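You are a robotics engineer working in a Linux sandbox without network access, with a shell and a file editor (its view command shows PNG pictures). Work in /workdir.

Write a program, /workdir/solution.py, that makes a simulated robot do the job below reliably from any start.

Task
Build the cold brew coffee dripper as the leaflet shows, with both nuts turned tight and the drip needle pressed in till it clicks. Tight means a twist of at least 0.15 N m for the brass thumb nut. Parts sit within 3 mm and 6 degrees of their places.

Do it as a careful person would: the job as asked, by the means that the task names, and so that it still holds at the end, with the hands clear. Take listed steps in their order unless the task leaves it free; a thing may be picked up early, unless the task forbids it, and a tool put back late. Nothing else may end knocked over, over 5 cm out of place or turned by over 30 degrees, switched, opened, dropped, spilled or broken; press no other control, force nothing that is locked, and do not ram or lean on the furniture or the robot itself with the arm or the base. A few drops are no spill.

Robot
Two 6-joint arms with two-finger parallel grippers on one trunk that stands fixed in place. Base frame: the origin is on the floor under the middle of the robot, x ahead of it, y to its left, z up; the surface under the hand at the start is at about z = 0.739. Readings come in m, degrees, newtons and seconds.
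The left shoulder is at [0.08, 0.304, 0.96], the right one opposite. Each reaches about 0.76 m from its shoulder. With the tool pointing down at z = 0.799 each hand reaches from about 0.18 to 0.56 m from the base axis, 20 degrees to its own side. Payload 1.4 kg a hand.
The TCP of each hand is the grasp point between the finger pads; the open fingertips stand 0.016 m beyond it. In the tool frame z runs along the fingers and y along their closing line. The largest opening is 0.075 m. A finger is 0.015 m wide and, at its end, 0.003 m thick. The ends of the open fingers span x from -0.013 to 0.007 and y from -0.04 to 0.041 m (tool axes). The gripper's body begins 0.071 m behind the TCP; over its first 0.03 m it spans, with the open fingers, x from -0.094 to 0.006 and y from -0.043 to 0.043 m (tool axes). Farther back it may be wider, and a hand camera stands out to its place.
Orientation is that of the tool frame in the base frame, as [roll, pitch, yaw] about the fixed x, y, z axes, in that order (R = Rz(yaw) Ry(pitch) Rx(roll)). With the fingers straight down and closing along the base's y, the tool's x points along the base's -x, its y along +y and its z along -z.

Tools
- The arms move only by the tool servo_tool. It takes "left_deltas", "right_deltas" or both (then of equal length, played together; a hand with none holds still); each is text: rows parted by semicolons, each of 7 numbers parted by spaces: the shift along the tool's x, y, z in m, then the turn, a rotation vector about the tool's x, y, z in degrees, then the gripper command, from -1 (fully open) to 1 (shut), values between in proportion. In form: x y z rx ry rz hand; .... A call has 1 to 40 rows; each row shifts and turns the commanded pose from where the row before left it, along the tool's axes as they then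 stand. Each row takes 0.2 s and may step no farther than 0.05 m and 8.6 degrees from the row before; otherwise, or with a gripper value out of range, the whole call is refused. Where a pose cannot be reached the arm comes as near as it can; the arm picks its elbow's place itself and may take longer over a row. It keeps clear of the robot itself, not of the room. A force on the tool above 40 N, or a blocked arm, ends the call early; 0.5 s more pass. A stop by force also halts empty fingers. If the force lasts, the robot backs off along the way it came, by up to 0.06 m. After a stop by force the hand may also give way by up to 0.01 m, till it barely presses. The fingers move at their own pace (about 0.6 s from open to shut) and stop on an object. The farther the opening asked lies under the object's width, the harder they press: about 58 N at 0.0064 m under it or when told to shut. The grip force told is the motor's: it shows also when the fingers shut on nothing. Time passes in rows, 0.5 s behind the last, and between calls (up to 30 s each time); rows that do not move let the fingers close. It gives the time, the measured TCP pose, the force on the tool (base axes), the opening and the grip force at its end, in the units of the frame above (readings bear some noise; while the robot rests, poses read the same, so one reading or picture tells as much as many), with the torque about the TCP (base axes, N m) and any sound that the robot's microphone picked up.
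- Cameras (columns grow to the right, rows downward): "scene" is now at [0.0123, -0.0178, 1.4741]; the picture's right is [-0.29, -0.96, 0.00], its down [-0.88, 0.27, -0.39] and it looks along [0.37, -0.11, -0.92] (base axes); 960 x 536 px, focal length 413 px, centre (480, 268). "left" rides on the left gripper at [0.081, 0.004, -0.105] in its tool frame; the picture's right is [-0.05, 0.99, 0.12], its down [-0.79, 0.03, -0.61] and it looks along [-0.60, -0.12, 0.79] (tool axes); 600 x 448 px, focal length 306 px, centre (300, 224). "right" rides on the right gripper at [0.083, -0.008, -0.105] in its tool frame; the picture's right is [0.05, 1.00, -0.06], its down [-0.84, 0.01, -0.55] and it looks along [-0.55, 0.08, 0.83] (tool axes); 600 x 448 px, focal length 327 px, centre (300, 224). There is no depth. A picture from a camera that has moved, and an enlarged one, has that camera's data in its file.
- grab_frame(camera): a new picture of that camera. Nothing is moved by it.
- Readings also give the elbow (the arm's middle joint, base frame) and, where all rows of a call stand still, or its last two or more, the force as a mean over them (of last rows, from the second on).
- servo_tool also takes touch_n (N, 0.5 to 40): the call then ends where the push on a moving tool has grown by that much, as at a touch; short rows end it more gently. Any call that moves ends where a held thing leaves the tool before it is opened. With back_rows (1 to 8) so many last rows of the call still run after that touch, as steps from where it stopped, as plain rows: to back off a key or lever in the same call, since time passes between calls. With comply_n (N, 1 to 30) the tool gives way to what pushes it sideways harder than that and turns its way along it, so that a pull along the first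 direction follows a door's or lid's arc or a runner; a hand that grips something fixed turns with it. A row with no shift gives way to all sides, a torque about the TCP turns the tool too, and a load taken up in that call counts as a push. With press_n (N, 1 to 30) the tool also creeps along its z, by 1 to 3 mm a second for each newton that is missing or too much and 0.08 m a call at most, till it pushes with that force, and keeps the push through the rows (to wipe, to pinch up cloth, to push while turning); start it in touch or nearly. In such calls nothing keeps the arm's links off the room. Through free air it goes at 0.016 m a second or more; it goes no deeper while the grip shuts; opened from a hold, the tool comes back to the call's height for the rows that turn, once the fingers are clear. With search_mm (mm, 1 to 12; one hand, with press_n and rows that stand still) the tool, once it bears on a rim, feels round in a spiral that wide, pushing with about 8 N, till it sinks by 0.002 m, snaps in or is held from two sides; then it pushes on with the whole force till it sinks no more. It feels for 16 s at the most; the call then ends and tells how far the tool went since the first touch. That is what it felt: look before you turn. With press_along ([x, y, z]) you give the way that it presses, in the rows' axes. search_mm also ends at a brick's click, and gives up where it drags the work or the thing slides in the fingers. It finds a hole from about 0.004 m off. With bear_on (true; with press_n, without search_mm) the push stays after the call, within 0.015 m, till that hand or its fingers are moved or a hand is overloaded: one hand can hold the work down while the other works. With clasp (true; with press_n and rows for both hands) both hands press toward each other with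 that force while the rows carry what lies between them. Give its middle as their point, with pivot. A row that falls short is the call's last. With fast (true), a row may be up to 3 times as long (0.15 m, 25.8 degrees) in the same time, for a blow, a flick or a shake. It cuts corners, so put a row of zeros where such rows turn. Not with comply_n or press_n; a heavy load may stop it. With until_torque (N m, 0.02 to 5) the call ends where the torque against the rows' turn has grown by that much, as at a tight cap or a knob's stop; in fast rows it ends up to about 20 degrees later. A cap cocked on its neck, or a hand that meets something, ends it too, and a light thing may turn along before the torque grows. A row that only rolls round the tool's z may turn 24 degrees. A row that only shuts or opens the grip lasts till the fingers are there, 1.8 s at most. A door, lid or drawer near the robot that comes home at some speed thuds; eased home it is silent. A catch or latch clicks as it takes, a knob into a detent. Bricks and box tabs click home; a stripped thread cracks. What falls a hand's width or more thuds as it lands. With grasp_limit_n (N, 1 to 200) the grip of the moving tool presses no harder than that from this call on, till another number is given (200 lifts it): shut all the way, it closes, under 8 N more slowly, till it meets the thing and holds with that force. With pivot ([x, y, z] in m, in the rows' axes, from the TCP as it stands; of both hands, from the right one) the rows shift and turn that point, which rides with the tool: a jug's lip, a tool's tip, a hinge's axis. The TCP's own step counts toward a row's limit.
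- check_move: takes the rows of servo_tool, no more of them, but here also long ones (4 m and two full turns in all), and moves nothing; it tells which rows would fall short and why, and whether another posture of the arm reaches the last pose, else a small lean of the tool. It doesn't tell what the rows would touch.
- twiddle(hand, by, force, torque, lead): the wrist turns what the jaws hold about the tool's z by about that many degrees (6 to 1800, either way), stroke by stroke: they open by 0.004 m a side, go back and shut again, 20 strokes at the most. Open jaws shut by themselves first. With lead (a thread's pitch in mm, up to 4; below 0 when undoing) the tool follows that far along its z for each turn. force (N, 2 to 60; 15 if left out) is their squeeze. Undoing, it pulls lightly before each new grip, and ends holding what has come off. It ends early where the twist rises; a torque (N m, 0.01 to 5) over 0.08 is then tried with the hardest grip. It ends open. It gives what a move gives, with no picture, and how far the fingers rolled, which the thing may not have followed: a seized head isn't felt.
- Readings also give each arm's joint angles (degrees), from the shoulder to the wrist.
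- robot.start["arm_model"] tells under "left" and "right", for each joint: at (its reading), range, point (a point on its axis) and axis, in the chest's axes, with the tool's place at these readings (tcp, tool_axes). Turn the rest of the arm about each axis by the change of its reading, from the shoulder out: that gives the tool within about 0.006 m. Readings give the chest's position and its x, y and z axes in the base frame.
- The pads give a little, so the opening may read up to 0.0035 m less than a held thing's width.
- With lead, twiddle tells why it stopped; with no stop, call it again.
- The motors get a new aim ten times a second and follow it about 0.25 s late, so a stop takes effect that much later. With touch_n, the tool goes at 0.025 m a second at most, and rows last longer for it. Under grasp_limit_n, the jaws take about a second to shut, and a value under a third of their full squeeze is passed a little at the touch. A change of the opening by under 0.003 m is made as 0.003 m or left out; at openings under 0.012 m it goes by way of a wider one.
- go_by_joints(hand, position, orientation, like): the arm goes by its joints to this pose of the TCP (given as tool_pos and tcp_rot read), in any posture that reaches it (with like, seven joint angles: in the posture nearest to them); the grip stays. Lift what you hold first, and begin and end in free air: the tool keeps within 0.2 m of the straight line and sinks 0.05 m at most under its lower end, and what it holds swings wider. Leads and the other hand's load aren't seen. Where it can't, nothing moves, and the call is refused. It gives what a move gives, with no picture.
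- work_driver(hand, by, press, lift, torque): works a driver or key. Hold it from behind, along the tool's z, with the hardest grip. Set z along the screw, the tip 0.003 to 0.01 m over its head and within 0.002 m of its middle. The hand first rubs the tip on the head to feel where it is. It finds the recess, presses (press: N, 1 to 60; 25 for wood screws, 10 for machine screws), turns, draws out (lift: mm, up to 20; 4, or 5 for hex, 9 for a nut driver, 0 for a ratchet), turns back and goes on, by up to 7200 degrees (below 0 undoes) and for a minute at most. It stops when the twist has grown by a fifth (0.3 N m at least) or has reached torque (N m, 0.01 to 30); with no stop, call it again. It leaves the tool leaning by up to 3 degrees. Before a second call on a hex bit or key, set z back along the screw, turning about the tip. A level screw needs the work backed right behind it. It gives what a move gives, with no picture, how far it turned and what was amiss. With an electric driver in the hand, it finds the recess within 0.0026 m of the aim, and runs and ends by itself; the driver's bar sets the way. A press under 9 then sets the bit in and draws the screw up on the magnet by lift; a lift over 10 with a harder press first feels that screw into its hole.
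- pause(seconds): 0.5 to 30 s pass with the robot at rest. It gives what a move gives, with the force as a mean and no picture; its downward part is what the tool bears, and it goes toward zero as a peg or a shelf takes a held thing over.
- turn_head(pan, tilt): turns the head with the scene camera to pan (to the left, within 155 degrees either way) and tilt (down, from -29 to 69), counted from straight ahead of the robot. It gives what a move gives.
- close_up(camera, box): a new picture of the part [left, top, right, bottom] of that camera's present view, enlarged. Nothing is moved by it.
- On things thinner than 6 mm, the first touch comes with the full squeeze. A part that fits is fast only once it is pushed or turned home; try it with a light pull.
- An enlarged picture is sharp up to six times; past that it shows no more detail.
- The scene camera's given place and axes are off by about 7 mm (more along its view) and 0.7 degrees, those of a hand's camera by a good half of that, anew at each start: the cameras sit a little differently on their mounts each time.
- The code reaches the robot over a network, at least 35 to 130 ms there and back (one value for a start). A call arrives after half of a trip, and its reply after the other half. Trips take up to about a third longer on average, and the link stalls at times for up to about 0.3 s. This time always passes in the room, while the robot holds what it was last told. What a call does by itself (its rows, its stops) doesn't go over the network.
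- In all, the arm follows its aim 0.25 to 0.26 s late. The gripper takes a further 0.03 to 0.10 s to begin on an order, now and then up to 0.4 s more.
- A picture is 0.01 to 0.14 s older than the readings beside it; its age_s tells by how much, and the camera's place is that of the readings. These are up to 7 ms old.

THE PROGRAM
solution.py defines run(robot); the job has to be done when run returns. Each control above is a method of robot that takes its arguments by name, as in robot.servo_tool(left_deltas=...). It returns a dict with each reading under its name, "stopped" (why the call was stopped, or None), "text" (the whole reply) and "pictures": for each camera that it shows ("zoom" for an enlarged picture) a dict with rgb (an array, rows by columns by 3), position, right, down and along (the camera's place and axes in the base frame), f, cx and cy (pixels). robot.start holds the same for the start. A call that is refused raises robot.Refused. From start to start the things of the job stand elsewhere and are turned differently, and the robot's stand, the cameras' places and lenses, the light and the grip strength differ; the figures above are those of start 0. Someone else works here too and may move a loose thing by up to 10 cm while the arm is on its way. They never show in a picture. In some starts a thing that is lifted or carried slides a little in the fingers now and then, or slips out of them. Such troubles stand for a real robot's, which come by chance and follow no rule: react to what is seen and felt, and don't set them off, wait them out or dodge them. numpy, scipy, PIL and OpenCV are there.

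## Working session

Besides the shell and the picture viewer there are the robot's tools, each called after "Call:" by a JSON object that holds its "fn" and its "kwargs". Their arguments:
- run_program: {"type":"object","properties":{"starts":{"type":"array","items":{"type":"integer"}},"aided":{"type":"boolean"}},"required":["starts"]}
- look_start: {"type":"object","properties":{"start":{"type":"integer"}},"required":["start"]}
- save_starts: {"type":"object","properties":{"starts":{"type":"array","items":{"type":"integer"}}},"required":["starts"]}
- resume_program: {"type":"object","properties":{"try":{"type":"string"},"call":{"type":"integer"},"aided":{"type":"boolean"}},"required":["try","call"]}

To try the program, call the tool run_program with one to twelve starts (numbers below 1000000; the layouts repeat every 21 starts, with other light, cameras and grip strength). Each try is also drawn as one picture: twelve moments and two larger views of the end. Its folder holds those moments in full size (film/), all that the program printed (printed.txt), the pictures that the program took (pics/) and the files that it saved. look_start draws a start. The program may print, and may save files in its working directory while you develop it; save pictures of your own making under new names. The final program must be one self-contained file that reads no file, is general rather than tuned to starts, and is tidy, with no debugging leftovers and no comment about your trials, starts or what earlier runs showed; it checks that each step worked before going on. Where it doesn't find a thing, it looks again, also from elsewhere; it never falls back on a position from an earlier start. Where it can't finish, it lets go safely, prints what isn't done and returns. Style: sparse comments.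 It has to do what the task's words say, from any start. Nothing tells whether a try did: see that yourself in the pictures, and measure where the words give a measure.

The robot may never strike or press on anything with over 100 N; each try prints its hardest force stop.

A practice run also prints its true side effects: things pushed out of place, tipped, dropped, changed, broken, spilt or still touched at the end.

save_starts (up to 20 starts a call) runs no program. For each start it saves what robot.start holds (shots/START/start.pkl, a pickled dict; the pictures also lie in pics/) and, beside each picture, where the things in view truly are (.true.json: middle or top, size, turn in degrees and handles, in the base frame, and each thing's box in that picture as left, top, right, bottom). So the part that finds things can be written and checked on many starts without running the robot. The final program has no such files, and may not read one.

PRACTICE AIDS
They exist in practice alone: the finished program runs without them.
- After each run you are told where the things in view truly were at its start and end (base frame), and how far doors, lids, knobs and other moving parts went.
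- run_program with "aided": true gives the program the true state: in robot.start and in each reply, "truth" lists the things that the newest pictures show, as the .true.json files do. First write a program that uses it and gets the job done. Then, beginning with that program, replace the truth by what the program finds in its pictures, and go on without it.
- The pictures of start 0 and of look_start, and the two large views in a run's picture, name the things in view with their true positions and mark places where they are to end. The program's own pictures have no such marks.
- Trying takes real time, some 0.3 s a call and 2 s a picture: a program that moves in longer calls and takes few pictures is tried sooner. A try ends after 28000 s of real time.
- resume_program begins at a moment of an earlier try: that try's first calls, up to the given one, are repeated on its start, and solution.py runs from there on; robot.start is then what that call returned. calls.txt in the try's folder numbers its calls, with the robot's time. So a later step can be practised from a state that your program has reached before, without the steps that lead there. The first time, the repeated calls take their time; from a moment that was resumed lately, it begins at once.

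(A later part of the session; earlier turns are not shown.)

```bash
cd /workdir && cat src/g_plan.py src/j_choose.py
```

```text
from f_find import *


# ---------------------------------------------------------------- planning

# Width of each part where it is held, and the heights over its foot that suit the fingertips, in mm.
GRIPS = {'cup': (60, (15, 23)), 'beaker': (52, (55, 72)), 'funnel': (56, (10, 15)), 'long': (22, (100, 120)),
         'shelf': (13.5, (2.5,)), 'amber': (54, (36, 52)), 'filter': (12, (39, 43)), 'dish': (56, (7, 11)),
         'short': (22, (42, 58)), 'nut': (24.4, (4, 6)), 'flask': (60, (42, 62)), 'needle': (12.6, (82,)),
         'lid': (60, (7, 10))}
SHELF_WALL, RIM = 29.25, 3.5 * MM
HOLLOW = ('cup', 'beaker', 'funnel', 'amber', 'dish', 'flask')
# The leaflet's steps, in mm: the part, its place along the base, the height of its foot over the base's foot, how far
# over that it first passes another part, where the snug fit begins, and the earlier steps whose parts take it.
Step = namedtuple('Step', 'kind x z entry snug on')
STEPS = [Step(*row) for row in (
    ('cup', 0, 12, 14, 14, ()), ('beaker', 0, 16, 28, 28, (0,)), ('funnel', 0, 93, 8, 8, (1,)),
    ('long', -SPAN, 13, 13, 13, ()), ('long', SPAN, 13, 13, 13, ()), ('shelf', 0, 145, 23, 23, (3, 4)),
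    ('amber', 0, 127, 28, 28, (5,)), ('filter', 0, 131, 59, 30, (6,)), ('dish', 0, 184, 6, 6, (6,)),
    ('short', -SPAN, 155, 13, 13, (3,)), ('short', SPAN, 155, 13, 13, (4,)), ('shelf', 0, 225, 20, 20, (9, 10)),
    ('nut', -SPAN, 241, 4, 4, (9,)), ('nut', SPAN, 241, 4, 4, (10,)), ('flask', 0, 213, 22, 22, (11,)),
    ('needle', 0, 215, 75, 14, (14,)), ('lid', 0, 284, 31, 31, (14,)))]
NUT_TRAVEL, PITCH = 6, 1
TIGHT, HARDEST_PUSH, STRETCHED = 0.28, 30, 48 * DEG


def styles(kind, size):
    """Ways to hold a part, as tool poses in its frame, and what each costs."""
    found = []
    for lean in np.array([0, 8, 16, 24, 31, 37, 43, 48, 52, 55, 58, 61, 65, 70, 80, 90, 105, -75, -90]) * DEG:
        tips = frame(R=tool_axes(0, lean)) @ frame((np.interp(lean, (0, 40 * DEG), (2.5 * MM, -2 * MM)), 0, -0.016))
        tips[0, 3] += np.sign(lean) * np.interp(abs(lean) / DEG, (30, 55, 70, 80), (0, 4.5, 4.5, 3)) * MM
        for k, height in enumerate(GRIPS[kind][1]):
            cost = ((lean - 10 * DEG) / (45 * DEG)) ** 2 + 0.3 * k
            if kind == 'shelf':
                found += [(frame(R=rz(a * DEG)) @ shifted(tips, np.array([0, side * SHELF_WALL, height]) * MM * size),
                           cost + abs(a) / 40) for side in (-1, 1) for a in (-14, 0, 14) if 0 <= lean < 60 * DEG]
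            else:
                found.append((raised(tips, height * MM * size), cost))
    return [np.array(column) for column in zip(*found)]


def rim_pinches(kind, size):
    """Tool poses in a hollow part's frame that have its rim between the fingers, most of them aslant."""
    shape = SHAPES[kind]
    return np.array([frame((0, side * (shape.radius * size - 1.5 * MM), shape.height * size - 8 * MM),
                           rx(-side * slant * DEG) @ tool_axes(0, lean * DEG)) @ frame(-PADS)
                     for side, lean, slant in product((-1, 1), (-20, 0, 20, 40), (0, 14, 24, 32, 38, 44, 50, 56))])


def squared(hold):
    """The hold that comes of a slanted pinch once the part has tipped flat against the pads."""
    middle, closing = apply(hold, PADS), hold[:3, 1]
    return frame(middle, rot(unit(np.cross(UP, closing)) * np.arcsin(closing[2]))) @ shifted(hold, -middle)


class Room:
    """What an arm can run into."""

    def __init__(self, world, arm, but=(), alone=False):
        self.world, self.arm = world, arm
        self.items = [(t.shape, t.pose(), world.size_of(t.kind)) for t in world.known(but) if not t.held]
        self.items.append((TRUNK, np.eye(4), 1.0))
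        for other in () if alone else set(world.arms.values()) - {arm}:
            balls = other.balls()[FINGER_BALLS - 12:] + (0, 0, 0, 0.02)
            self.items.append((Shape(Balls(np.vstack([balls, (*other.pose()[:3, 3], 0.06)]))), np.eye(4), 1.0))

    def only(self, thing, T):
        room = copy(self)
        room.items = [(thing.shape, T, self.world.size_of(thing.kind))]
        return room

    def gaps(self, balls, far=0.04):
        """Distance from each ball to the nearest thing."""
        flat = balls.reshape(-1, 4)
        P, r = flat[:, :3], flat[:, 3]
        nearest = np.full(len(P), far)
        low, high = P.min(0, initial=9) - 0.05 - far, P.max(0, initial=-9) + 0.05 + far
        for shape, T, size in self.items:
            middle, half = apply(T, shape.middle * size), np.abs(T[:3, :3]) @ (shape.high - shape.middle) * size
            if np.all(middle + half > low) and np.all(middle - half < high):
                k = np.flatnonzero(P[:, 2] - r - nearest < middle[2] + half[2])
                k = k[np.max(np.abs(P[k] - middle) - half, 1) < r[k] + nearest[k]]
                if len(k):
                    nearest[k] = np.minimum(nearest[k], shape.distance(apply(inv(T), P[k]) / size) * size - r[k])
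        return nearest.reshape(balls.shape[:-1])

    def clearance(self, q, gap, load=np.zeros((0, 4))):
        """The least room round the arm in each posture; the fingers may come nearer the table than the rest."""
        balls = self.arm.balls(q, gap, load)
        over_table = balls[..., 2] - balls[..., 3] - self.world.table
        over_table[..., :FINGER_BALLS] *= 6
        room = np.minimum(self.gaps(balls), over_table)
        room[..., FINGER_BALLS:] -= 3 * MM
        room[..., -LINK_BALLS:] -= 5 * MM
        return room.min(-1)

    def passable(self, path, gap, load, margin, ends):
        """Whether the joint path keeps the margin, which shrinks toward ends that lie closer to things."""
        q = self.arm.subdivide(path, 0.012, 4 * DEG)
        at = self.arm.tool(q)[:, :3, 3]
        for end, clearance in ends:
            way = np.linalg.norm(at - self.arm.tool(end)[:3, 3], axis=1) + 0.05 * np.abs(q - end).max(1)
            margin = np.minimum(margin, clearance - 1.5 * MM + 0.15 * way)
        return bool(np.all(self.clearance(q, gap, load) > margin))

    def route(self, start, goal, gap, load):
        """Postures that lead from start to goal, or None."""
        arm, rng = self.arm, self.world.rng
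        ends = [(q, float(self.clearance(q, gap, load))) for q in (start, goal)]
        for margin, count in ((0.025, 60), (0.015, 150), (0.007, 300)):
            def free(*path):
                return self.passable(path, gap, load, margin, ends)

            if free(start, goal):
                return [start, goal]
            share = np.clip(rng.uniform(-0.4, 1.4, (6 * count, 1)), 0, 1)
            T = arm.tool(start + share * (goal - start))
            out = unit((T[:, :3, 3] - shoulder(arm.name)) * (1, 1, 0))
            bold = rng.uniform(0.1, 1, (len(T), 1))
            shift = UP * rng.uniform(0, 0.25, (len(T), 1)) - out * rng.uniform(0, 0.15, (len(T), 1)) + rng.normal(0, 0.04, (len(T), 3))
            via = arm.posture(shifted(T, bold * shift))
            via[:, 3] = np.minimum(via[:, 3], JOINT_HIGH[3] - 9 * DEG)
            via = via[arm.leeway(via) > 2 * DEG]
            via = via[self.clearance(via, gap, load) > margin][:count]
            via = sorted(via, key=lambda q: arm.way(start, q) + arm.way(q, goal))
            firsts, lasts = [], []
            for q in via:
                first, last = free(start, q), free(q, goal)
                if first and last:
                    return [start, q, goal]
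                firsts, lasts = firsts + [q] * first, lasts + [q] * last
                for a, b in [(q, b) for b in lasts[-4:] if first] + [(a, q) for a in firsts[-4:] if last]:
                    if free(a, b):
                        return [start, a, b, goal]
        return None


# The tool's pose at the part, the part's pose, the open hand's pose clear of it, the width that is held, the opening,
# the lift that frees the part, and whether this is where the part belongs.
Grasp = namedtuple('Grasp', 'arm tool part clear width opening rise home')


class Grasps:
    """For each way to hold a thing, the best side from which an arm takes or leaves it at one pose."""

    def __init__(self, room, thing, T, rise, home=False, holds=None, width=None):
        arm, size, kind = room.arm, room.world.size_of(thing.kind), thing.kind
        holds, cost = styles(kind, size) if holds is None else (holds, np.zeros(len(holds)))
        width = width or GRIPS[kind][0] * MM * size
        opening = min(OPEN, width + (0.008 if home else 0.016) + 0.014 * np.abs(holds[:, 2, 1]).max())
        if kind in SYMMETRY:
            sides = np.arange(0, 6.2, SYMMETRY[kind])
        elif 25 * DEG < tilt_of(T) < 155 * DEG:
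            sides = np.arctan2(T[2, 1], T[2, 0]) + np.arange(0, 6.2, 15 * DEG)
        else:
            sides = bearing(arm.name, T[:3, 3]) - yaw_of(T) + np.arange(0, 6.2, 15 * DEG)
        parts = T @ frame(R=rz(sides))
        tools = parts @ holds[:, None]
        total = cost[:, None] + 12 * tools[..., 2, 1] ** 2
        total[np.abs(tools[..., 2, 1] - holds[:, None, 2, 1]) > 0.55] = np.inf
        itself = room.only(thing, T)

        def toll(poses, gap, live, loaded=False):
            """What it costs to be there, for the worst of the poses."""
            tolls = np.where(live, 0.0, np.inf)
            for pose in poses:
                q = arm.posture(pose)
                leeway = arm.leeway(q)
                tolls[leeway < 2 * DEG] = np.inf
                k = np.isfinite(tolls)
                clear = room.clearance(q[k], gap)
                if not loaded:
                    clear = np.minimum(clear, 6 * itself.gaps(arm.balls(q[k], gap), 0.006).min(-1, initial=1))
                tight = np.where(clear > 1 * MM, 4 * np.exp(-np.abs(clear) / 0.005), np.inf) + 3 * np.exp(-leeway[k] / (5 * DEG))
                tolls[k] = np.maximum(tolls[k], tight + (q[k, 4] / 1.1) ** 2 + (q[k, 5] / 2.5) ** 2)
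            return tolls

        total += toll([tools], opening, np.isfinite(total))
        if kind == 'needle' and home:
            q = arm.posture(tools)
            lead = HARDEST_PUSH * arm.wind_up(q, T[:3, 3])
            total += np.abs(lead).max(-1) / (10 * DEG) + np.maximum(0, 1 - arm.leeway(q + lead) / (2 * DEG))
        total += 0.5 * toll([raised(tools, rise), raised(tools, rise / 2)], width, np.isfinite(total), True)
        tips = tools[..., :3, 3] + 0.016 * tools[..., :3, 2]
        over = (apply(T, thing.shape.corners * size)[:, 2].max() - tips[..., 2:]) + max(0.022, 0.6 * rise * (kind == 'filter'))
        back = -tools[..., :3, 2]
        beside = (thing.shape.radius * size + 0.03) / (np.linalg.norm(back[..., :2], axis=-1, keepdims=True) + 1e-6)
        ways = np.array([back * np.minimum(over / np.maximum(back[..., 2:], 0.1), beside), UP * over])
        tolls = np.array([toll([shifted(tools, way * t) for t in (1, 0.6, 0.3)], opening, np.isfinite(total)) for way in ways])
        total += 0.5 * tolls.min(0)
        self.cost = total.min(1)
        clear = shifted(tools, np.where((tolls[0] <= tolls[1])[..., None], *ways))
        self.best = [Grasp(arm, tools[k, s], parts[s], clear[k, s], width, opening, rise, home)
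                     for k, s in enumerate(total.argmin(1))]
from i_sight import *


# ---------------------------------------------------------------- choosing what to move where

LIFT = 0.016


class Tower:
    """The posts and what they carry. Each storey can tip, shear and twist in the play of its posts."""

    STOREYS = (('long', 26, 145), ('short', 155, 225))

    def __init__(self, base):
        self.base, self.belief = base, base.world.belief

    @property
    def parts(self):
        parts = [t for t in self.base.world.things if t.parent is self.base and t.kind not in ('cup', 'beaker', 'funnel')]
        return sorted(parts, key=lambda t: -t.local[2, 3])

    @property
    def leans(self):
        return any(norm(self.belief.x[t.own[:2]]) > 6 * MM for t in self.parts if t.kind == 'shelf')

    def loosen(self, sigma):
        for posts, foot, top in self.STOREYS:
            ways = np.zeros((3, len(self.belief.x)))
            for part in self.parts:
                x, _, z = part.local[:3, 3] / MM
                if part.kind == posts:
                    moves = [(0, foot - z, 0, 1, 0, 0), (z - foot, 0, 0, 0, 1, 0), (0, 0, 0, x / (foot - top), 0, 0.5)]
                elif z > top - 20:
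                    moves = [(0, foot - z, 0, 1, 0, 0), (top - foot, 0, 0, 0, 0, 0), (0, x, 0, 0, 0, 1)]
                else:
                    continue
                ways[:, part.own] = moves * np.repeat((MM, 1), 3) @ np.kron(np.eye(2), part.local[:3, :3])
            self.belief.P += (ways.T * np.square(sigma)) @ ways

    def straighten(self):
        for part in self.parts:
            self.belief.fade(part.own, spread(0.5, 0.2, 0.2, 1))
        self.loosen(np.full(3, 0.4 * DEG))


class Planner(Observer):
    def __init__(self, robot):
        super().__init__(robot)
        self.base, self.built = self.world.one('base'), []
        self.tower = Tower(self.base)

    @property
    def step(self):
        return STEPS[len(self.built)]

    @property
    def mates(self):
        return [self.built[k] for k in self.step.on] or [self.base]

    @property
    def seat(self):
        """Where the part of this step belongs, going by the parts that take it."""
        step, mates = self.step, self.mates
        T = self.base.pose() @ frame(np.array([step.x, 0, step.z]) * MM * self.world.scale)
        if step.on:
            tops = [apply(t.place(), UP * t.shape.height) for t in mates]
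            T[:2, 3] = np.mean(tops, 0)[:2]
            if len(mates) == 2:
                T[:3, :3] = rz(np.arctan2(*(tops[1] - tops[0])[1::-1]))
            elif step.kind == 'short':
                T[:3, :3] = rz(yaw_of(mates[0].pose()))
        return T

    @property
    def headroom(self):
        return (self.step.entry * self.world.scale + 14) * MM

    def offset(self, thing):
        """How far the part is from the seat, in mm at nominal size."""
        return (thing.position - self.seat[:3, 3]) / MM / self.world.scale

    def grasps(self, thing, T, rise, home=False, without=(), **how):
        return [Grasps(Room(self.world, arm, [thing, *without], alone=True), thing, T, rise, home, **how) for arm in self.arms]

    def takings(self, thing, **how):
        rise = self.headroom if thing.parent else {'long': 0.024, 'needle': 0.026}.get(thing.kind, LIFT)
        return self.grasps(thing, thing.pose(), rise, **how)

    def free_spots(self, thing, radius, elbow_room):
        """Places on the table, the handiest first."""
        world = self.world
        grid = grid_over([(0.26, -0.56), (0.54, 0.56)], 0.035) + UP * world.table
        free = Room(world, self.arms[0], [thing], alone=True).gaps(with_radii(grid + UP * 0.012, 0.0), 0.2)
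        free = np.minimum(free, world.inside_table(grid)) - radius
        appeal = np.minimum(free, elbow_room) - 0.15 * np.linalg.norm(grid[:, :2] - (0.38, 0), axis=1) - (free < 0.012)
        while appeal.max() > -0.5:
            spot = grid[np.argmax(appeal)]
            appeal[np.linalg.norm(grid - spot, axis=1) < 0.08] = -1
            yield spot

    def rests(self, thing, elbow_room=0.06):
        """Poses in which a part can be left on the table: upright if it stands firmly, and lying if it has toppled."""
        kind, shape = thing.kind, thing.shape
        if kind not in ('long', 'needle'):
            stances = turns(frame(), SYMMETRY.get(kind, 0.1), 46 * DEG)
            yield from islice((shifted(T, p) for p in self.free_spots(thing, shape.radius, elbow_room) for T in stances), 12)
        for stance in toppled(kind, self.world.scale)[:int(tilt_of(thing.pose()) > 60 * DEG)]:
            for p in islice(self.free_spots(thing, shape.reach, elbow_room), 3):
                yield from (shifted(T, p) for T in turns(stance, 2 * np.pi, 61 * DEG))

    def stops(self, thing):
        """The grasps at the seat and at places on the way, each with what it costs to go on from there."""
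        leavings = self.grasps(thing, self.seat, self.headroom, True)
        through = np.array([g.cost for g in leavings])
        yield leavings, 0
        for T in self.rests(thing):
            leavings = self.grasps(thing, T, LIFT)
            costs = np.array([g.cost for g in leavings])
            onward = np.min(costs + through) + 2
            through = np.minimum(through, costs + onward)
            yield leavings, onward

    def plan(self, takings, stops):
        """The cheapest way to bring one of the things to one of the stops: the thing and its two grasps."""
        best, enough = (np.inf,), min(g.cost.min() for pair in takings.values() for g in pair)
        for rank, (leavings, onward) in enumerate(stops if np.isfinite(enough) else ()):
            for thing in takings:
                for taking, leaving in zip(takings[thing], leavings):
                    whim = self.world.rng.uniform(0, 1.5 * max(0, self.setbacks - 1), len(taking.cost))
                    cost = taking.cost + leaving.cost + onward + whim
                    k = np.argmin(cost)
                    if cost[k] < best[0]:
                        best = (cost[k], thing, taking.best[k], leaving.best[k])
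            enough += 1 if rank else 6 + min(12, *(g.cost.min() for g in leavings))
            if best[0] <= enough:
                break
        note('plan', list(takings)[0].kind, best[0], *([best[2].arm.name, (best[2].arm.posture(best[2].tool) / DEG).round(), 'lean', np.arccos(-best[2].tool[2, 2]) / DEG, np.arccos(-best[3].tool[2, 2]) / DEG, 'home' if best[3].home else best[3].part[:3, 2:].T.ravel()] if len(best) > 1 else []))  # DEV
        return best[1:]

    def plan_pinch(self, thing):
        """A plan to bring a hollow part nearer by its rim, which reaches farther than a grasp across it."""
        if thing.kind not in HOLLOW:
            return ()
        pinches, room = rim_pinches(thing.kind, self.world.scale), Room(self.world, self.arms[0], [thing], alone=True)
        takings, holds = self.takings(thing, holds=pinches, width=RIM), np.array([squared(T) for T in pinches])
        for taking, (k, hold) in product(takings, enumerate(holds)):
            tipped = apply(taking.best[k].tool @ inv(hold), thing.shape.skin * self.world.scale)
            taking.cost[k] += 0 if room.gaps(with_radii(tipped, 3 * MM)).min() > 0 else np.inf
        return self.plan({thing: takings}, ((self.grasps(thing, T, LIFT, holds=holds, width=RIM), 0) for T in self.rests(thing)))

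    def plan_room(self, thing):
        """A plan to set aside a part that keeps the hands from this one or from its seat."""
        def cost(without):
            ends = self.takings(thing, without=without), self.grasps(thing, self.seat, self.headroom, True, without)
            return [min(g.cost.min() for g in end) for end in ends]

        spot = (thing.middle, self.seat[:3, 3])[np.argmax(cost(()))]
        others = [t for t in self.world.loose() if t.kind not in (*FITTINGS, 'long', 'needle') and t is not thing]
        others = sorted(others, key=lambda t: norm((t.middle - spot)[:2]) - t.shape.height / 2)[:5]
        for count in (1, 2, 3):
            groups = {group: sum(cost(group)) for group in combinations(others, count)}
            for other in dict.fromkeys(t for group in sorted(groups, key=groups.get) if groups[group] < 30 for t in group):
                plan = self.plan({other: self.takings(other)}, ((self.grasps(other, T, LIFT), 0) for T in self.rests(other, 0.13)))
                if plan:
                    return plan
        return ()

    def plan_righting(self):
        """A part and a grasp by which a free hand can bring the leaning tower upright."""
        parts = self.tower.parts
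        for thing in [t for t in parts if t in self.built and t.kind not in ('filter', 'nut', 'needle')]:
            takings = self.grasps(thing, thing.pose(), 0)
            for arm, taking in zip(self.arms, takings):
                taking.cost += np.inf if arm.load else 0
            plan = self.plan({thing: takings}, [(self.grasps(thing, thing.nominal(), 0, without=parts), 0)])
            if plan:
                return plan[:2]
        return ()

    def plan_leaving(self, arm, reluctance):
        """How the held part can be left as it now sits in the fingers: in its seat, or else on the table."""
        thing, room = arm.load, Room(self.world, arm, alone=True)
        as_held = partial(Grasps, room, thing, holds=np.array([inv(thing.pose()) @ arm.pose()]), width=arm.gap + MM)
        ways = [(6 + k / 2, as_held(T, LIFT)) for k, T in enumerate(self.rests(thing))]
        if thing.kind == self.step.kind and not self.base.lost:
            ways.append((reluctance + 20 * self.tower.leans, as_held(self.seat, self.headroom, True)))
        if not any(np.isfinite(grasps.cost[0]) for _, grasps in ways):
            raise Setback(f'there is no way to put the {thing.kind} down')
        extra, grasps = min(ways, key=lambda way: way[0] + way[1].cost[0])
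        note('leaving', thing.kind, extra + grasps.cost[0], grasps.best[0].home)  # DEV
        return grasps.best[0]
```

```bash
cd /workdir && cat src/e_world.py && cat exp/mkw.py
```

```text
from d_fit import *


# ---------------------------------------------------------------- what is believed about the robot and the things

def spread(aside, up, tilt, turn):
    """Standard deviations of a pose, from mm and degrees."""
    return np.array([aside * MM, aside * MM, up * MM, tilt * DEG, tilt * DEG, turn * DEG])


class Belief:
    """One Gaussian over everything that is known only roughly."""

    def __init__(self):
        self.x, self.P = np.zeros(0), np.zeros((0, 0))

    def add(self, sigma, mean=0.0):
        k = len(self.x) + np.arange(len(sigma))
        self.x, self.P = np.r_[self.x, np.zeros(len(k)) + mean], np.pad(self.P, (0, len(k)))
        self.loosen(k, sigma)
        return k

    def loosen(self, k, sigma):
        self.P[k, k] += np.square(sigma)

    def couple(self, i, j, correlation):
        self.P[i, j] = self.P[j, i] = correlation * np.sqrt(self.P[i, i] * self.P[j, j])

    def fade(self, k, sigma, keep=0.0):
        self.x[k] *= keep
        self.P[k] *= keep
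        self.P[:, k] *= keep
        self.loosen(k, np.sqrt(1 - keep ** 2) * sigma)

    def factor(self, k):
        """L such that x + L z, with z of unit variance, has the right spread in the entries k."""
        k = k[np.diag(self.P)[k] > 1e-14]
        sigma = np.sqrt(np.diag(self.P)[k])
        gain, axes = np.linalg.eigh(self.P[np.ix_(k, k)] / np.outer(sigma, sigma))
        live = gain > 1e-8
        return self.P[:, k] / sigma @ axes[:, live] / np.sqrt(gain[live])

    def update(self, L, z, covariance):
        self.x = self.x + L @ z
        P = self.P - L @ (np.eye(len(z)) - covariance) @ L.T
        self.P = (P + P.T) / 2


class Limb:
    """An arm's readings and how its true pose differs from them."""

    PLAY = np.array([0.1, 0.1, 0.1, 0.14, 0.12, 0.15]) * DEG
    BACKLASH = np.array([0.11, 0.05, 0.05, 0.05, 0.07, 0.06]) * DEG

    def __init__(self, belief, name, start):
        self.belief, self.name = belief, name
        self.footing = belief.add(np.array([17, 3, 3, 0.2, 0.4, 0.6]) * spread(1, 1, 1, 1), (0, 0, 0, 0, -1.2 * DEG, 0))
        self.offsets = belief.add(np.array([1, 1.2, 1.5, 3.8, 3, 3]) * DEG)
        self.sag = belief.add(np.array([0, 1, 1.5, 2.5, 2.5, 0]) * DEG, np.array([0, 1.5, -1, 10, 14, 0]) * DEG)
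        self.play = belief.add(self.PLAY)
        belief.couple(self.footing[0], self.offsets[3], 0.9)
        self.entries = np.r_[self.footing, self.offsets, self.sag, self.play]
        self.q, self.slack = None, np.zeros(6)
        self.take_readings(start)
        self.mount = inv(self.read) @ Picture(start['pictures'][name]).told

    def take_readings(self, reply):
        roll, pitch, yaw = np.radians(reply[self.name + '_tcp_rot'])
        self.read = frame(reply[self.name + '_tool_pos'], rz(yaw) @ ry(pitch) @ rx(roll))
        self.gap, self.squeeze = (float(reply[self.name + key]) for key in ('_finger_gap', '_grip_force'))
        self.force, self.torque = (np.array(reply[self.name + key], float) for key in ('_contact_force', '_ft_torque'))
        q = inverse(self.name, self.read)
        if self.q is not None:
            moved = np.abs(q - self.q).sum()
            self.belief.fade(self.play, self.PLAY, np.exp(-moved / 2 - min(0.2, 30 * moved)))
            self.slack = np.clip(self.slack - (q - self.q), -self.BACKLASH, self.BACKLASH)
        self.q, self.levers = q, self.levers_at(q)

    def levers_at(self, q):
        """For these readings, the lever of the hand's weight on each joint and how the joints make up for the footing."""
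        T, points, axes = chain(self.name, q + self.belief.x[self.offsets])
        weight = (T @ (-0.044, 0, -0.11, 1))[..., None, :3]
        J = np.concatenate([np.cross(axes, shoulder(self.name) - points), axes], -1)
        return np.cross(weight - points, axes)[..., 2], np.linalg.solve(J @ np.swapaxes(J, -1, -2) + 1e-4 * np.eye(6), J)

    def error(self, levers, x=None):
        x = self.belief.x if x is None else x
        footing = levers[1] @ x[self.footing]
        footing /= np.maximum(1, np.linalg.norm(footing, axis=-1, keepdims=True) / 0.2)
        return x[self.offsets] + x[self.play] + x[self.sag] * levers[0] + footing + self.slack

    def angles(self, x=None):
        return self.q + self.error(self.levers, x)

    def pose(self, x=None):
        return self.tool(self.angles(x))

    def tool(self, q):
        return forward(self.name, q)

    def posture(self, T):
        return inverse(self.name, T)

    def angles_to_read(self, q, rounds=5):
        read = q - self.belief.x[self.offsets]
        for _ in range(rounds):
            read = q - self.error(self.levers_at(np.maximum(read, JOINT_LOW + 3 * DEG)))
        return read

    def leeway(self, q):
        return np.minimum(leeway(self.angles_to_read(q, 1)), leeway(q, 2 * DEG))

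    def way(self, a, b):
        return norm((a - b) * (0.4, 0.35, 0.3, 0.15, 0.15, 0.1))

    def subdivide(self, path, step, turn):
        """Postures along a joint path, at most this far apart at the tool."""
        postures = [path[:1]]
        for a, b in zip(path, path[1:]):
            T = forward(self.name, np.linspace(a, b, 9))
            strides = np.max([gap_between(A, B) for A, B in zip(T, T[1:])], 0) / (step, turn)
            postures.append(np.linspace(a, b, 2 + int(8 * strides.max()))[1:])
        return np.vstack(postures)

    def balls(self, q=None, gap=None, load=np.zeros((0, 4))):
        T, points, axes = chain(self.name, self.angles() if q is None else q)
        gap = self.gap if gap is None else gap
        carried = np.vstack([hand_balls(round(gap / MM)), self.camera_balls, load])
        return np.concatenate([moved_balls(T, carried), link_balls(points, axes)], -2)

    @cached_property
    def camera_balls(self):
        return camera_balls(self.mount)

    def blockers(self, own_camera):
        T = self.pose()
        shapes = [(FINGERS[side], T @ frame((0, side * self.gap / 2, 0))) for side in FINGERS] + [(CARRIAGE, T)]
        if not own_camera:
            shapes.append((Shape(Balls(self.balls()[len(hand_balls(0)) - 5:] + (0, 0, 0, 0.004))), np.eye(4)))
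        return shapes


class Thing:
    """Lies on the table, rests on another thing or is held by an arm, unless it is lost."""

    def __init__(self, world, kind):
        self.world, self.kind, self.shape = world, kind, SHAPES[kind]
        self.own = world.belief.add(np.zeros(6))
        self.parent = self.local = self.last = None
        self.pivot, self.astray = np.eye(4), False

    def lose(self):
        self.last = self.last if self.lost else self.pose()
        self.parent, self.local, self.astray = None, None, True

    @property
    def lost(self):
        return self.local is None or (isinstance(self.parent, Thing) and self.parent.lost)

    def put(self, parent, local, sigma, pivot=np.eye(4)):
        """On another thing, local is given at nominal size. The spread applies about the pivot."""
        self.parent, self.local, self.pivot = parent, local, pivot
        self.world.belief.fade(self.own, sigma)

    def lay(self, T, sigma):
        """Has it lie by itself at this pose; the spread applies in level axes."""
        self.put(None, raised(T, -self.world.table), sigma, frame(self.shape.middle * (T[2, 2] < 0.5), T[:3, :3].T))

    def loosen(self, sigma):
        self.world.belief.loosen(self.own, sigma)

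    def nominal(self, x=None):
        x = self.world.belief.x if x is None else x
        local = self.local
        if isinstance(self.parent, Thing):
            local = frame(local[:3, 3] * x[SCALE], local[:3, :3])
        return (self.parent.pose(x) if self.parent else frame((0, 0, x[TABLE]))) @ local

    def pose(self, x=None):
        x = self.world.belief.x if x is None else x
        return self.nominal(x) @ self.pivot @ twist(x[self.own]) @ inv(self.pivot)

    def place(self, x=None):
        """Like pose, with the size in it."""
        return self.pose(x) @ scaled(self.world.size_of(self.kind, x))

    @property
    def entries(self):
        return np.r_[self.own, self.parent.entries if self.parent else TABLE]

    @property
    def position(self):
        return self.pose()[:3, 3]

    @property
    def middle(self):
        return apply(self.place(), self.shape.middle)

    @property
    def corners(self):
        return apply(self.place(), self.shape.corners)

    @property
    def held(self):
        return isinstance(self.parent, Limb)


SCALE, TABLE = 0, 1
KINDS = ['base', 'cup', 'beaker', 'funnel', 'long', 'long', 'shelf', 'shelf', 'amber', 'filter', 'dish', 'short',
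         'short', 'nut', 'nut', 'flask', 'needle', 'lid', 'rack', 'rest', 'leaflet']
FITTINGS = ('rack', 'rest', 'leaflet')
TRUNK = Shape(Solid([(x, y, z) for x in (-200, 155) for y in (-400, 400) for z in (0, 905)]))
JITTER = spread(0.15, 0.3, 0.01, 0.05)


class World:
    def __init__(self, start, limb=Limb):
        self.belief = Belief()
        self.belief.add([0.05], 1.0)
        self.belief.add([0.008], 0.741)
        self.mounts = {'scene': self.belief.add(spread(4.5, 10, 0.45, 0.45))}
        self.mounts.update({name: self.belief.add(spread(2.5, 5.6, 0.25, 0.25)) for name in SIDE})
        self.arms = {name: limb(self.belief, name, start) for name in SIDE}
        self.things = [Thing(self, kind) for kind in KINDS]
        self.rng = np.random.default_rng(0)
        self.table_edges, self.own_sizes = None, {'leaflet': 1.0, 'rest': 1.0}

    def inside_table(self, P):
        return -np.max(P[..., :2] @ self.table_edges[:, :2].T + self.table_edges[:, 2], -1)

    @property
    def scale(self):
        return self.belief.x[SCALE]

    @property
    def table(self):
        return self.belief.x[TABLE]

    def size_of(self, kind, x=None):
        return self.own_sizes.get(kind, (self.belief.x if x is None else x)[SCALE])

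    def all(self, *kinds):
        return [t for t in self.things if t.kind in kinds]

    def one(self, kind):
        return self.all(kind)[0]

    def known(self, but=()):
        return [t for t in self.things if not t.lost and t not in but]

    def loose(self):
        return [t for t in self.known() if t.parent is None]

    def camera(self, picture, x=None):
        x = self.belief.x if x is None else x
        T = picture.told @ twist(x[self.mounts[picture.camera]])
        arm = self.arms.get(picture.camera)
        return arm.pose(x) @ inv(arm.read) @ T if arm else T

    def blockers(self, picture, but=(), x=None):
        """Whatever can hide something, each with the transform from the camera to it."""
        C, present = self.camera(picture, x), self.camera(picture)
        limbs = [pair for arm in self.arms.values() for pair in arm.blockers(arm.name == picture.camera)]
        return [(t.shape, np.linalg.inv(t.place(x)) @ C) for t in self.known(but)] + [(s, inv(T) @ present) for s, T in limbs]

    def fit(self, pictures, things):
        """Fits the things to the pictures; the belief stays as it is till the fit is accepted."""
        cameras = [p.camera for p in pictures]
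        entries = [[SCALE]] + [t.entries for t in things] + [self.mounts[c] for c in cameras]
        entries += [self.arms[c].entries for c in cameras if c in self.arms]
        L = self.belief.factor(np.unique(np.concatenate(entries)))
        mean, count = self.belief.x.copy(), L.shape[1]

        def model(z):
            x = mean + L @ z[:count]
            places = np.array([t.place(x) for t in things]) @ scaled(1 + 0.003 * z[count])
            jitters = z[count + 1:].reshape(-1, 6) * JITTER
            return np.array([inv(self.camera(p, x) @ twist(j)) @ places for p, j in zip(pictures, jitters)])

        views = [(p, self.blockers(p, things)) for p in pictures]
        fit = Fit(views, [t.shape for t in things], model, count + 1 + 6 * len(pictures))
        fit.factor = L
        fit.search(self.rng)
        fit.views = [(p, self.blockers(p, things, self.outcome(fit))) for p in pictures]
        fit.retrace()
        return fit.refine()

    def outcome(self, fit):
        return self.belief.x + fit.factor @ fit.x[:fit.factor.shape[1]]

    def accept(self, fit):
        count = fit.factor.shape[1]
        self.belief.update(fit.factor, fit.x[:count], np.linalg.inv(fit.information)[:count, :count])

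    def fit_fingers(self, picture):
        """Finds how a hand's camera sits from the fingers in its picture."""
        arm, mount = self.arms[picture.camera], self.mounts[picture.camera]
        L, mean = self.belief.factor(mount), self.belief.x.copy()

        def model(z):
            seat = inv(arm.read) @ picture.told @ twist((mean + L @ z[:6])[mount])
            return np.array([[inv(seat @ twist(z[6:] * spread(0.3, 0.3, 0.1, 0.1)))]])

        fits = [Fit([(picture, [])], [finger_outline(arm.name, arm.gap)], model, 12).search(self.rng).refine((3, 2, 1.5, 1))
                for _ in range(2)]
        fit = max(fits, key=Fit.support)
        fit.factor = L
        if fit.support()[0] > 0.6:
            self.accept(fit)
            arm.mount = inv(arm.read) @ picture.told @ twist(self.belief.x[mount])
            return True
        return False
import sys; sys.path[:0]=['/workdir/exp','/workdir/tools','/workdir/src']
import pickle
from f_find import *
from col import K,L
def true_world(lay):
    """The surveyed world, pulled onto the true layout."""
    w=pickle.load(open(f'/workdir/tools/world_{lay}.pkl','rb'));T=[t for t in L[lay] if t['name'] in K]
    pairs=[];used=[]
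    for t in T:
        c=[x for x in w.all(K[t['name']]) if x not in used]
        x=min(c,key=lambda x:9 if x.local is None else norm(x.middle[:2]-np.array(t['centre'][:2])));used.append(x);pairs.append((x,t))
    ok=[(x,t) for x,t in pairs if x.local is not None and x.kind not in('long','short')]
    A=np.linalg.lstsq(np.array([[*x.middle[:2],1] for x,t in ok]),np.array([t['centre'][:2] for x,t in ok]),rcond=None)[0]
    b=[t for t in T if 'base' in t['name']][0];old={x:raised(x.pose(),-w.table) for x in w.known()}
    w.belief.x[:]=0;w.belief.x[SCALE]=b['size'][0]/.2;w.belief.x[TABLE]=b['foot_top_z'][0]
    for x,P in old.items():
        P[:2,3]=np.r_[P[:2,3],1]@A;x.lay(raised(P,w.table),np.zeros(6))
    for x,t in pairs:
        if x.local is None: x.lay(frame((*t['centre'][:2],w.table)),np.zeros(6))
    return w
if __name__=='__main__':
    for lay in range(21):
        w=true_world(lay);b=w.one('base');r=w.one('rack')
        print(lay,'s %.2f'%w.scale,'base',(b.position[:2]*1000).round(),round(wrap(yaw_of(b.pose()),np.pi)/DEG),'rack',(r.position[:2]*1000).round(),round(wrap(yaw_of(r.pose()),np.pi)/DEG),
          'shelves',[(*(t.position[:2]*1000).round().astype(int).tolist(),round(wrap(yaw_of(t.pose()),np.pi)/DEG),round(tilt_of(t.pose())/DEG)) for t in w.all('shelf')],
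          'far',[(t.kind,round(d*1000)) for t in w.known() if t.kind not in FITTINGS and (d:=min(norm((t.position-shoulder(h))[:2]) for h in SIDE))>.6 or (t.kind not in FITTINGS and d<.2)])
```

```bash
cd /workdir && cat src/f_find.py
```

```text
from e_world import *


# ---------------------------------------------------------------- finding things

WORK_AREA = np.array([(0.16, -0.85), (0.86, 0.85)])
SYMMETRY = {'base': np.pi, 'shelf': np.pi, 'rack': np.pi, 'rest': np.pi, 'long': np.pi / 2, 'short': np.pi / 2,
            'leaflet': 2 * np.pi}
# Brightness, redness and blueness, as logarithms, and how far they stray.
WALNUT = ((4.13, 0.36, -0.42), (0.33, 0.07, 0.14))
BRASS = ((4.5, 0.33, -0.88), (0.33, 0.1, 0.25))
PINE = ((4.75, 0.2, -0.31), (0.4, 0.07, 0.11))
HUES = {
    'base': ((4.23, 0.0, 0.01), (0.25, 0.06, 0.08)), 'dish': ((3.75, 0.03, -0.02), (0.45, 0.09, 0.1)),
    'cup': ((4.3, 0.28, -0.39), (0.6, 0.08, 0.14)), 'beaker': ((4.97, 0.03, -0.2), (0.22, 0.055, 0.08)),
    'funnel': ((4.95, 0.04, -0.06), (0.5, 0.06, 0.08)), 'filter': ((4.88, 0.04, -0.05), (0.28, 0.06, 0.08)),
    'amber': ((4.53, 0.44, -0.64), (0.26, 0.12, 0.33)), 'flask': ((4.75, -0.1, 0.01), (0.24, 0.1, 0.12)),
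    'shelf': ((4.36, 0.31, -0.32), (0.22, 0.07, 0.11)), 'lid': ((4.38, 0.32, -0.29), (0.26, 0.07, 0.11)),
    'leaflet': ((5.2, 0.05, -0.08), (0.35, 0.06, 0.08)),
    'long': WALNUT, 'short': WALNUT, 'nut': BRASS, 'needle': BRASS, 'rack': PINE, 'rest': PINE,
}
TABLE_HUE, TABLE_STRAY = (5.07, 0.155, -0.27), (0.25, 0.03, 0.05)
# The share of the table's departure from its usual colour that is due to light and camera.
CAST = (0.7, 0.55, 0.35)
# Where parts are stored, and how many mm their foot is over the table there.
STORED = {'long': ('rack', 6), 'short': ('rack', 18.8), 'needle': ('rack', 4.7), 'shelf': ('rest', 16)}
SEARCH_ORDER = ('base', 'leaflet', 'shelf', 'long', 'short', 'rack', 'rest', 'needle', 'lid', 'dish', 'cup', 'funnel',
                'amber', 'flask', 'filter', 'nut', 'beaker')
GLASS = ('beaker', 'amber', 'flask')
CLARITY = {'beaker': 0.75, 'amber': 0.72, 'flask': 0.75, 'funnel': 0.8, 'dish': 0.88}
LEAST_MARK = {'beaker': 0.85, 'flask': 0.88, 'amber': 0.9, 'rest': 0.7, 'rack': 0.85}


def grid_over(area, step):
    x, y = np.meshgrid(*[np.arange(a, b + step / 2, step) for a, b in np.transpose(area)])
    return np.c_[x.ravel(), y.ravel(), np.zeros(x.size)]


def around(p, reach):
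    return np.array([p[:2] - reach, p[:2] + reach])


def evenly(rows, count):
    return rows[np.linspace(0, len(rows) - 1, min(count, len(rows))).astype(int)]


def turns(stance, period, step):
    return [frame(R=rz(a)) @ stance for a in np.linspace(0, period, int(np.ceil(period / step)), endpoint=False)]


def best_run(rows):
    """The sum, row, start and end of the stretch that adds up to most."""
    sums = rows.cumsum(1)
    gains = sums - np.minimum.accumulate(sums, 1)
    row, end = np.unravel_index(gains.argmax(), gains.shape)
    return gains[row, end], row, sums[row, :end + 1].argmin(), end


def toppled(kind, size):
    """The ways in which a part can lie on its side."""
    shape, stances = SHAPES[kind], []
    hull = ConvexHull(shape.corners[:, ::2].round(5))
    for (nx, nz, offset), ends in zip(hull.equations, hull.points[hull.simplices, 1]):
        if nx > 0.9 and np.ptp(ends) > 10 * MM and abs(shape.skin[:, 2].mean() - ends.mean()) < np.ptp(ends) / 2 + 4 * MM:
            R = ry(np.arctan2(nx, -nz))
            stances.append(frame(-size * (R @ shape.middle * (1, 1, 0) + UP * offset), R))
    return stances if shape.height > shape.radius else []


class Finder:
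    """Searches one picture for things on the table."""

    def __init__(self, world, picture):
        self.world, self.picture, self.maps, self.lenient = world, picture, {}, False
        if world.table_edges is None:
            self.find_table()
        ground = self.table_hues()
        self.bare = self.density(picture.hues - ground, (0, 0, 0), TABLE_STRAY)
        glare = np.clip((ground[..., :1] - 5.25) / 0.15, 0, 1) * np.float32((0, 1, 1))
        self.hues = picture.hues - np.float32(CAST) * (1 - glare) * (ground - np.float32(TABLE_HUE))

    def find_table(self):
        """Its sides and far edge are the straight lines across which the picture darkens most."""
        back, found = inv(self.world.camera(self.picture)), []
        for yaw in np.arange(-14, 14.1, 0.5) * DEG:
            total, edges = 0.0, []
            for turn, stretch in ((np.pi / 2, (-0.7, -0.3)), (-np.pi / 2, (0.3, 0.7)), (0, (-0.5, 0.5))):
                out, far = heading(yaw + turn), np.arange(0.35 if turn else 0.65, 1.1, 0.004)
                P = far[:, None, None] * out + np.linspace(*stretch, 40)[:, None] * np.cross(UP, out) + UP * self.world.table
                light = self.lookup(self.picture.hues, apply(back, P))[..., 0]
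                drop = np.clip(light[:-3] - light[3:], -0.6, 0.6).mean(1)
                total += drop.max()
                edges.append((*out[:2], -far[np.argmax(drop) + 1]))
            found.append((total, edges))
        self.world.table_edges = np.array(max(found)[1])

    def table_hues(self):
        """The table's own colour, which changes smoothly over the picture."""
        world, picture = self.world, self.picture
        hues = cv2.resize(picture.hues, (96, 48), interpolation=cv2.INTER_AREA)
        u, v = np.meshgrid(np.arange(96) + 0.5, np.arange(48) + 0.5)
        rays, C = picture.ray(np.c_[u.ravel() / 96, v.ravel() / 48] * picture.size), world.camera(picture)
        P = rays * ((world.table - C[2, 3]) / np.minimum(rays @ C[2, :3], -1e-3))[:, None]
        spots = apply(C, P)
        free = (world.inside_table(spots) > 0.015) & (spots[:, 0] > 0.2) & unhidden(P, world.blockers(picture))
        free = free.reshape(48, 96) | (free.sum() < 30)
        middle = smooth = np.median(hues[free], 0)
        for wide in (2.0, 1.0, 0.6):
            weight = free * np.exp(-0.5 * np.sum(((hues - smooth) / TABLE_STRAY / wide) ** 2, 2))
            blurred = cv2.GaussianBlur(np.dstack([(hues - middle) * weight[..., None], weight]), (0, 0), 6)
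            smooth = middle + blurred[..., :3] / (blurred[..., 3:] + 1e-4)
        return cv2.resize(smooth.astype(np.float32), picture.hues.shape[1::-1])

    def lookup(self, image, P):
        cell = (self.picture.project(P) / 2 + 0.5).astype(np.int32)
        return image[np.clip(cell[..., 1], 0, image.shape[0] - 1), np.clip(cell[..., 0], 0, image.shape[1] - 1)]

    @staticmethod
    def density(hues, hue, stray):
        off = cv2.transform(hues, np.c_[np.eye(3), -np.array(hue)] / np.array(stray)[:, None])
        return np.exp(cv2.transform(off * off, np.full((1, 3), -0.5)))

    def likeness(self, kind):
        if kind not in self.maps:
            own = self.density(self.hues, *HUES[kind])
            self.maps[kind] = own / (own + 3 * self.bare + 0.03)
        return self.maps[kind]

    def uncovered(self, thing):
        """Where in the picture no other known thing and no arm lies."""
        world, picture = self.world, self.picture
        back, free = inv(world.camera(picture)), np.ones(picture.hues.shape[:2], np.uint8)
        for other in world.known([thing]):
            for piece in other.shape.pieces if other.kind != STORED.get(thing.kind, '-')[0] else ():
                corners = apply(back @ other.place(), piece.corners)
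                if corners[:, 2].min() > 0.02:
                    hull = cv2.convexHull((picture.project(corners) / 2).round().astype(np.int32))
                    cv2.polylines(cv2.fillConvexPoly(free, hull, 0), [hull], True, 0, 2)
        for ball in moved_balls(back, np.vstack([arm.balls() for arm in world.arms.values()])):
            if ball[2] > 2.5 * ball[3]:
                cv2.circle(free, (picture.project(ball[:3]) / 2).astype(int).tolist(), int(0.6 * picture.f * ball[3] / ball[2]), 0, -1)
        return free.astype(bool)

    def candidates(self, thing, stances, area, step):
        """Poses at which colours and edges roughly agree with the thing, the best first."""
        world, picture, shape = self.world, self.picture, thing.shape
        C = world.camera(picture)
        back, size = inv(C), scaled(world.size_of(thing.kind))
        likeness = (self.likeness(thing.kind) - 0.25 * (HUES[thing.kind] is not PINE)) * self.free
        spots = grid_over(area, step) + UP * world.table
        spots = spots[world.inside_table(spots) > 0.005]
        probes = evenly(shape.middle + 0.85 * (shape.skin - shape.middle), 24)
        seen = apply(back, spots).astype(np.float32)
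        rows = []
        for s, stance in enumerate(stances):
            offsets = (apply(stance @ size, probes) @ back[:3, :3].T).astype(np.float32)
            k = np.flatnonzero(picture.shows(seen + back[:3, :3] @ stance[:3, 3]))
            k = k[self.lookup(likeness, seen[k, None] + offsets[2::4]).mean(1) > 0]
            tint = self.lookup(likeness, seen[k, None] + offsets).mean(1)
            rows.append(np.c_[k, np.full(len(k), s), tint][tint > 0.02])
        rows = np.vstack(rows)
        rows = rows[np.argsort(-rows[:, 2])[:12000]]
        k, s = rows[:, :2].astype(int).T
        cells = np.unique(np.c_[s, np.round(spots[k, :2] / 0.12)], axis=0, return_inverse=True)[1].ravel()
        scores = 0.3 * rows[:, 2]
        for cell in np.unique(cells):
            members = np.flatnonzero(cells == cell)
            stance, at = stances[s[members[0]]] @ size, seen[k[members]]
            eye = apply(np.linalg.inv(shifted(stance, spots[k[members]].mean(0))), C[:3, 3])
            edges = evenly(shape.edges(eye), 170)
            edges = edges[~shape.hides(edges[:, :3], eye)]
            offsets = apply(stance, edges[:, :3]) @ back[:3, :3].T
            P = at.mean(0) + offsets
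            along = picture.project(P + 1e-4 * edges[:, 3:] @ (back @ stance)[:3, :3].T) - picture.project(P)
            level = int(np.clip(np.round(np.log2(0.6 * step * picture.f / at[0, 2])), 0, 4))
            P = at[:, None] + offsets.astype(np.float32)
            strength = picture.strength(picture.project(P), along[:, ::-1] * (1, -1), level) - 0.2
            scores[members] += np.sum(strength * picture.shows(P) * self.lookup(self.free, P), 1) / max(len(edges), 1)
        middles = spots[k] + np.array([apply(T @ size, shape.middle) for T in stances])[s]
        while len(scores) and scores.max() > 0:
            best = np.argmax(scores)
            yield shifted(stances[s[best]], spots[k[best]])
            scores[np.linalg.norm(middles - middles[best], axis=1) < max(2.5 * step, min(0.6 * shape.radius, 0.018))] = -1

    def upright(self, kind, stored=False):
        stance = frame(UP * STORED[kind][1] * MM * (1 if kind == 'shelf' else self.world.scale)) if stored else frame()
        return turns(stance, SYMMETRY[kind], 7 * MM / (SHAPES[kind].radius + 0.015)) if kind in SYMMETRY else [stance]

    def lying(self, thing):
        stances = toppled(thing.kind, self.world.scale) if thing.astray else []
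        return [turns(T, 2 * np.pi, 7 * MM / (thing.shape.reach + 0.015)) for T in stances]

    def mark(self, thing):
        """Fits the thing. Its mark counts edges and colour where nothing else explains them."""
        fit = self.world.fit([self.picture], [thing])
        A = fit.model(fit.x)[0, 0]
        support = np.concatenate([[]] + [t.support[self.lookup(self.free, apply(A, t.edges[:, :3]))] for t in fit.traces])
        P = apply(A, thing.shape.middle + 0.9 * (evenly(thing.shape.skin, 150) - thing.shape.middle))
        shown = self.picture.shows(P) & self.lookup(self.free, P)
        tint = 0.6 if HUES[thing.kind] is PINE else self.lookup(self.likeness(thing.kind), P[shown]).sum() / (shown.sum() + 1)
        fit.marks = support.sum() / (len(support) + 1e-9), shown.mean(), tint  # DEV
        fit.shown = shown.mean()
        return support.sum() / (len(support) + 6) + 0.5 * min(tint, 0.7) - 0.6 * max(0, 0.45 - fit.shown), fit

    def rate(self, thing, T, sigma, handicap):
        thing.lay(T, sigma)
        mark, fit = self.mark(thing)
        return mark - handicap, fit, T, sigma

    def find(self, thing, *families, area=WORK_AREA, step=4 * MM):
        """Lays the thing where and in the stance in which the picture shows it best and gives its mark, or has it lost."""
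        thing.local, self.free = None, self.uncovered(thing)
        rated, least = [(0.0, None, None, None)], LEAST_MARK.get(thing.kind, 1.0) - 0.12 * self.lenient
        for stances in families:
            sigma = spread(0.6 * step / MM, 0.8 if thing.kind == 'shelf' else 0.2, 2 * (thing.kind == 'needle'), 4 * (len(stances) > 1))
            for k, T in zip(range(10 if self.lenient else 4), self.candidates(thing, stances, area, step)):
                rated.append(self.rate(thing, T, sigma, 0.03 * (T[2, 2] < 0.5)))
                if thing.kind == 'shelf' or T[2, 2] < 0.5:
                    rated.append(self.rate(thing, T, sigma + spread(2, 3, 6, 0), 0.04 + 0.06 * (T[2, 2] < 0.5)))
                if k and max(r[0] for r in rated) > least + 0.1:
                    break
            if max(r[0] for r in rated) > least + 0.1 * thing.astray:
                break
        mark, fit, T, sigma = max(rated, key=lambda r: r[0])
        note('find', thing.kind, *['%.2f (%.2f %.2f %.2f) %s%s' % (m, *f.marks, (P[:2, 3] * 1000).round(), ' lying' * bool(P[2, 2] < .5)) for m, f, P, _ in sorted(rated[1:], key=lambda r: -r[0])[:4]])  # DEV
        thing.marks = (mark, *fit.marks) if fit else (0, 0, 0, 0)  # DEV
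        if mark < least:
            thing.local = None
            return 0
        thing.lay(T, sigma)
        if thing.kind in FITTINGS:
            T = self.world.camera(self.picture) @ fit.model(fit.x)[0, 0]
            thing.lay(frame((*T[:2, 3], self.world.table), rz(yaw_of(T))), spread(2, 0, 0, 1))
        else:
            self.world.accept(fit)
        return mark

    def find_leaflet(self, leaflet):
        """Its foot is the straight line where paper begins, and it reaches as far aside as the paper over that line."""
        world, back, found = self.world, inv(self.world.camera(self.picture)), []
        aside, far = np.arange(-0.7, 0.7, 0.005)[:, None], np.arange(0.45, 1, 0.003)[:, None, None]
        for yaw in np.arange(-30, 30.1, 0.5) * DEG:
            P = far * heading(yaw) + aside * heading(yaw + np.pi / 2) + UP * world.table
            paper = self.lookup(self.likeness('leaflet'), apply(back, P))
            onset = (paper[3:-1] + paper[4:] - paper[:-4] - paper[1:-3]) / 2 * (world.inside_table(P[2:-2]) > 0.04)
            gain, row, _, _ = best_run(onset - 0.2)
            found.append((gain, yaw, P[row + 2]))
        gain, yaw, foot = max(found)
        sheet = foot + np.linspace(0.01, 0.16, 30)[:, None, None] * (rz(yaw) @ ry(30 * DEG) @ UP)
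        paper = np.percentile(self.lookup(self.likeness('leaflet'), apply(back, sheet)), [70], axis=0)
        _, _, a, b = best_run(paper - 0.45)
        if gain > 20:
            world.own_sizes['leaflet'] = np.clip(norm(foot[b] - foot[a]) / 0.44, 0.85, 1.15)
            leaflet.lay(frame((foot[a] + foot[b]) / 2, rz(yaw)), np.zeros(6))

    def find_base(self, base):
        """The base also tells the size of all parts. If it was moved, it keeps its ends."""
        first = np.eye(4) if base.last is None else frame(R=rz(yaw_of(base.last) - np.pi / 2))
        if self.find(base, [first @ T for T in self.upright('base')], step=8 * MM):
            self.world.accept(self.world.fit([self.picture], [base]))

    def stored(self, *kinds):
        """Where loose things of these kinds stand off the table."""
        spots = [t.position for t in self.world.loose() if t.kind in kinds and t.pose()[2, 2] > 0.5]
        return np.array([p * (1, 1, 0) for p in spots if p[2] > self.world.table + 3 * MM])

    def find_rack(self, rack):
        spots = self.stored('long', 'short')
        if len(spots) > 1:
            way = np.linalg.svd(spots - spots.mean(0))[2][0]
            stances = [frame(R=rz(np.arctan2(way[1], way[0]) + a * DEG)) for a in (-1, 1)]
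            self.find(rack, stances, area=around(spots.mean(0), 0.05))
        elif rack.last is not None:
            self.find(rack, self.upright('rack'), area=around(rack.last[:3, 3], 0.12), step=6 * MM)

    def find_rest(self, rest):
        def mark_at(size):
            self.world.own_sizes['rest'] = size
            return self.find(rest, self.upright('rest'), area=around(spots.mean(0), 0.09))

        spots = self.stored('shelf')
        if len(spots):
            mark_at(max((0.95, 1.0, 1.05), key=mark_at))

    def find_needle(self, needle):
        rack = self.world.one('rack')
        if rack.lost or not self.find(needle, self.upright('needle', True), area=around(rack.position, 0.12), step=2 * MM):
            self.find(needle, *self.lying(needle), step=3 * MM)

    def find_shelf(self, shelf):
        if self.lenient:
            askew = [frame(UP * 0.011, rx(a * DEG)) for a in (-18, 0, 18)]
            self.find(shelf, [T for stance in askew for T in turns(stance, np.pi, 5 * DEG)], step=6 * MM)
        else:
            self.find_part(shelf)

    def find_part(self, thing):
        families = [self.upright(thing.kind, stored) for stored in dict.fromkeys([thing.kind in STORED, False])]
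        self.find(thing, *families, *self.lying(thing))

    def find_lost(self, lenient=False, kinds=SEARCH_ORDER):
        self.lenient = lenient
        for thing in sorted(self.world.all(*kinds), key=lambda t: SEARCH_ORDER.index(t.kind)):
            if thing.local is None:
                getattr(self, 'find_' + thing.kind, self.find_part)(thing)

    def review(self):
        """Looks for what is lost and for what no longer shows where it was."""
        gone = []
        for thing in [t for t in self.world.loose() if t.kind != 'leaflet']:
            self.free = self.uncovered(thing)
            mark, fit = self.mark(thing)
            note('review', thing.kind, mark, fit.shown)  # DEV
            gone += [thing] * bool(fit.shown > 0.5 and mark < LEAST_MARK.get(thing.kind, 1.0) - 0.2)
        for thing in gone:
            thing.lose()
        self.find_lost()
        for thing in gone:
            if thing.lost:
                thing.lay(thing.last, spread(2, 0, 0, 1))
```

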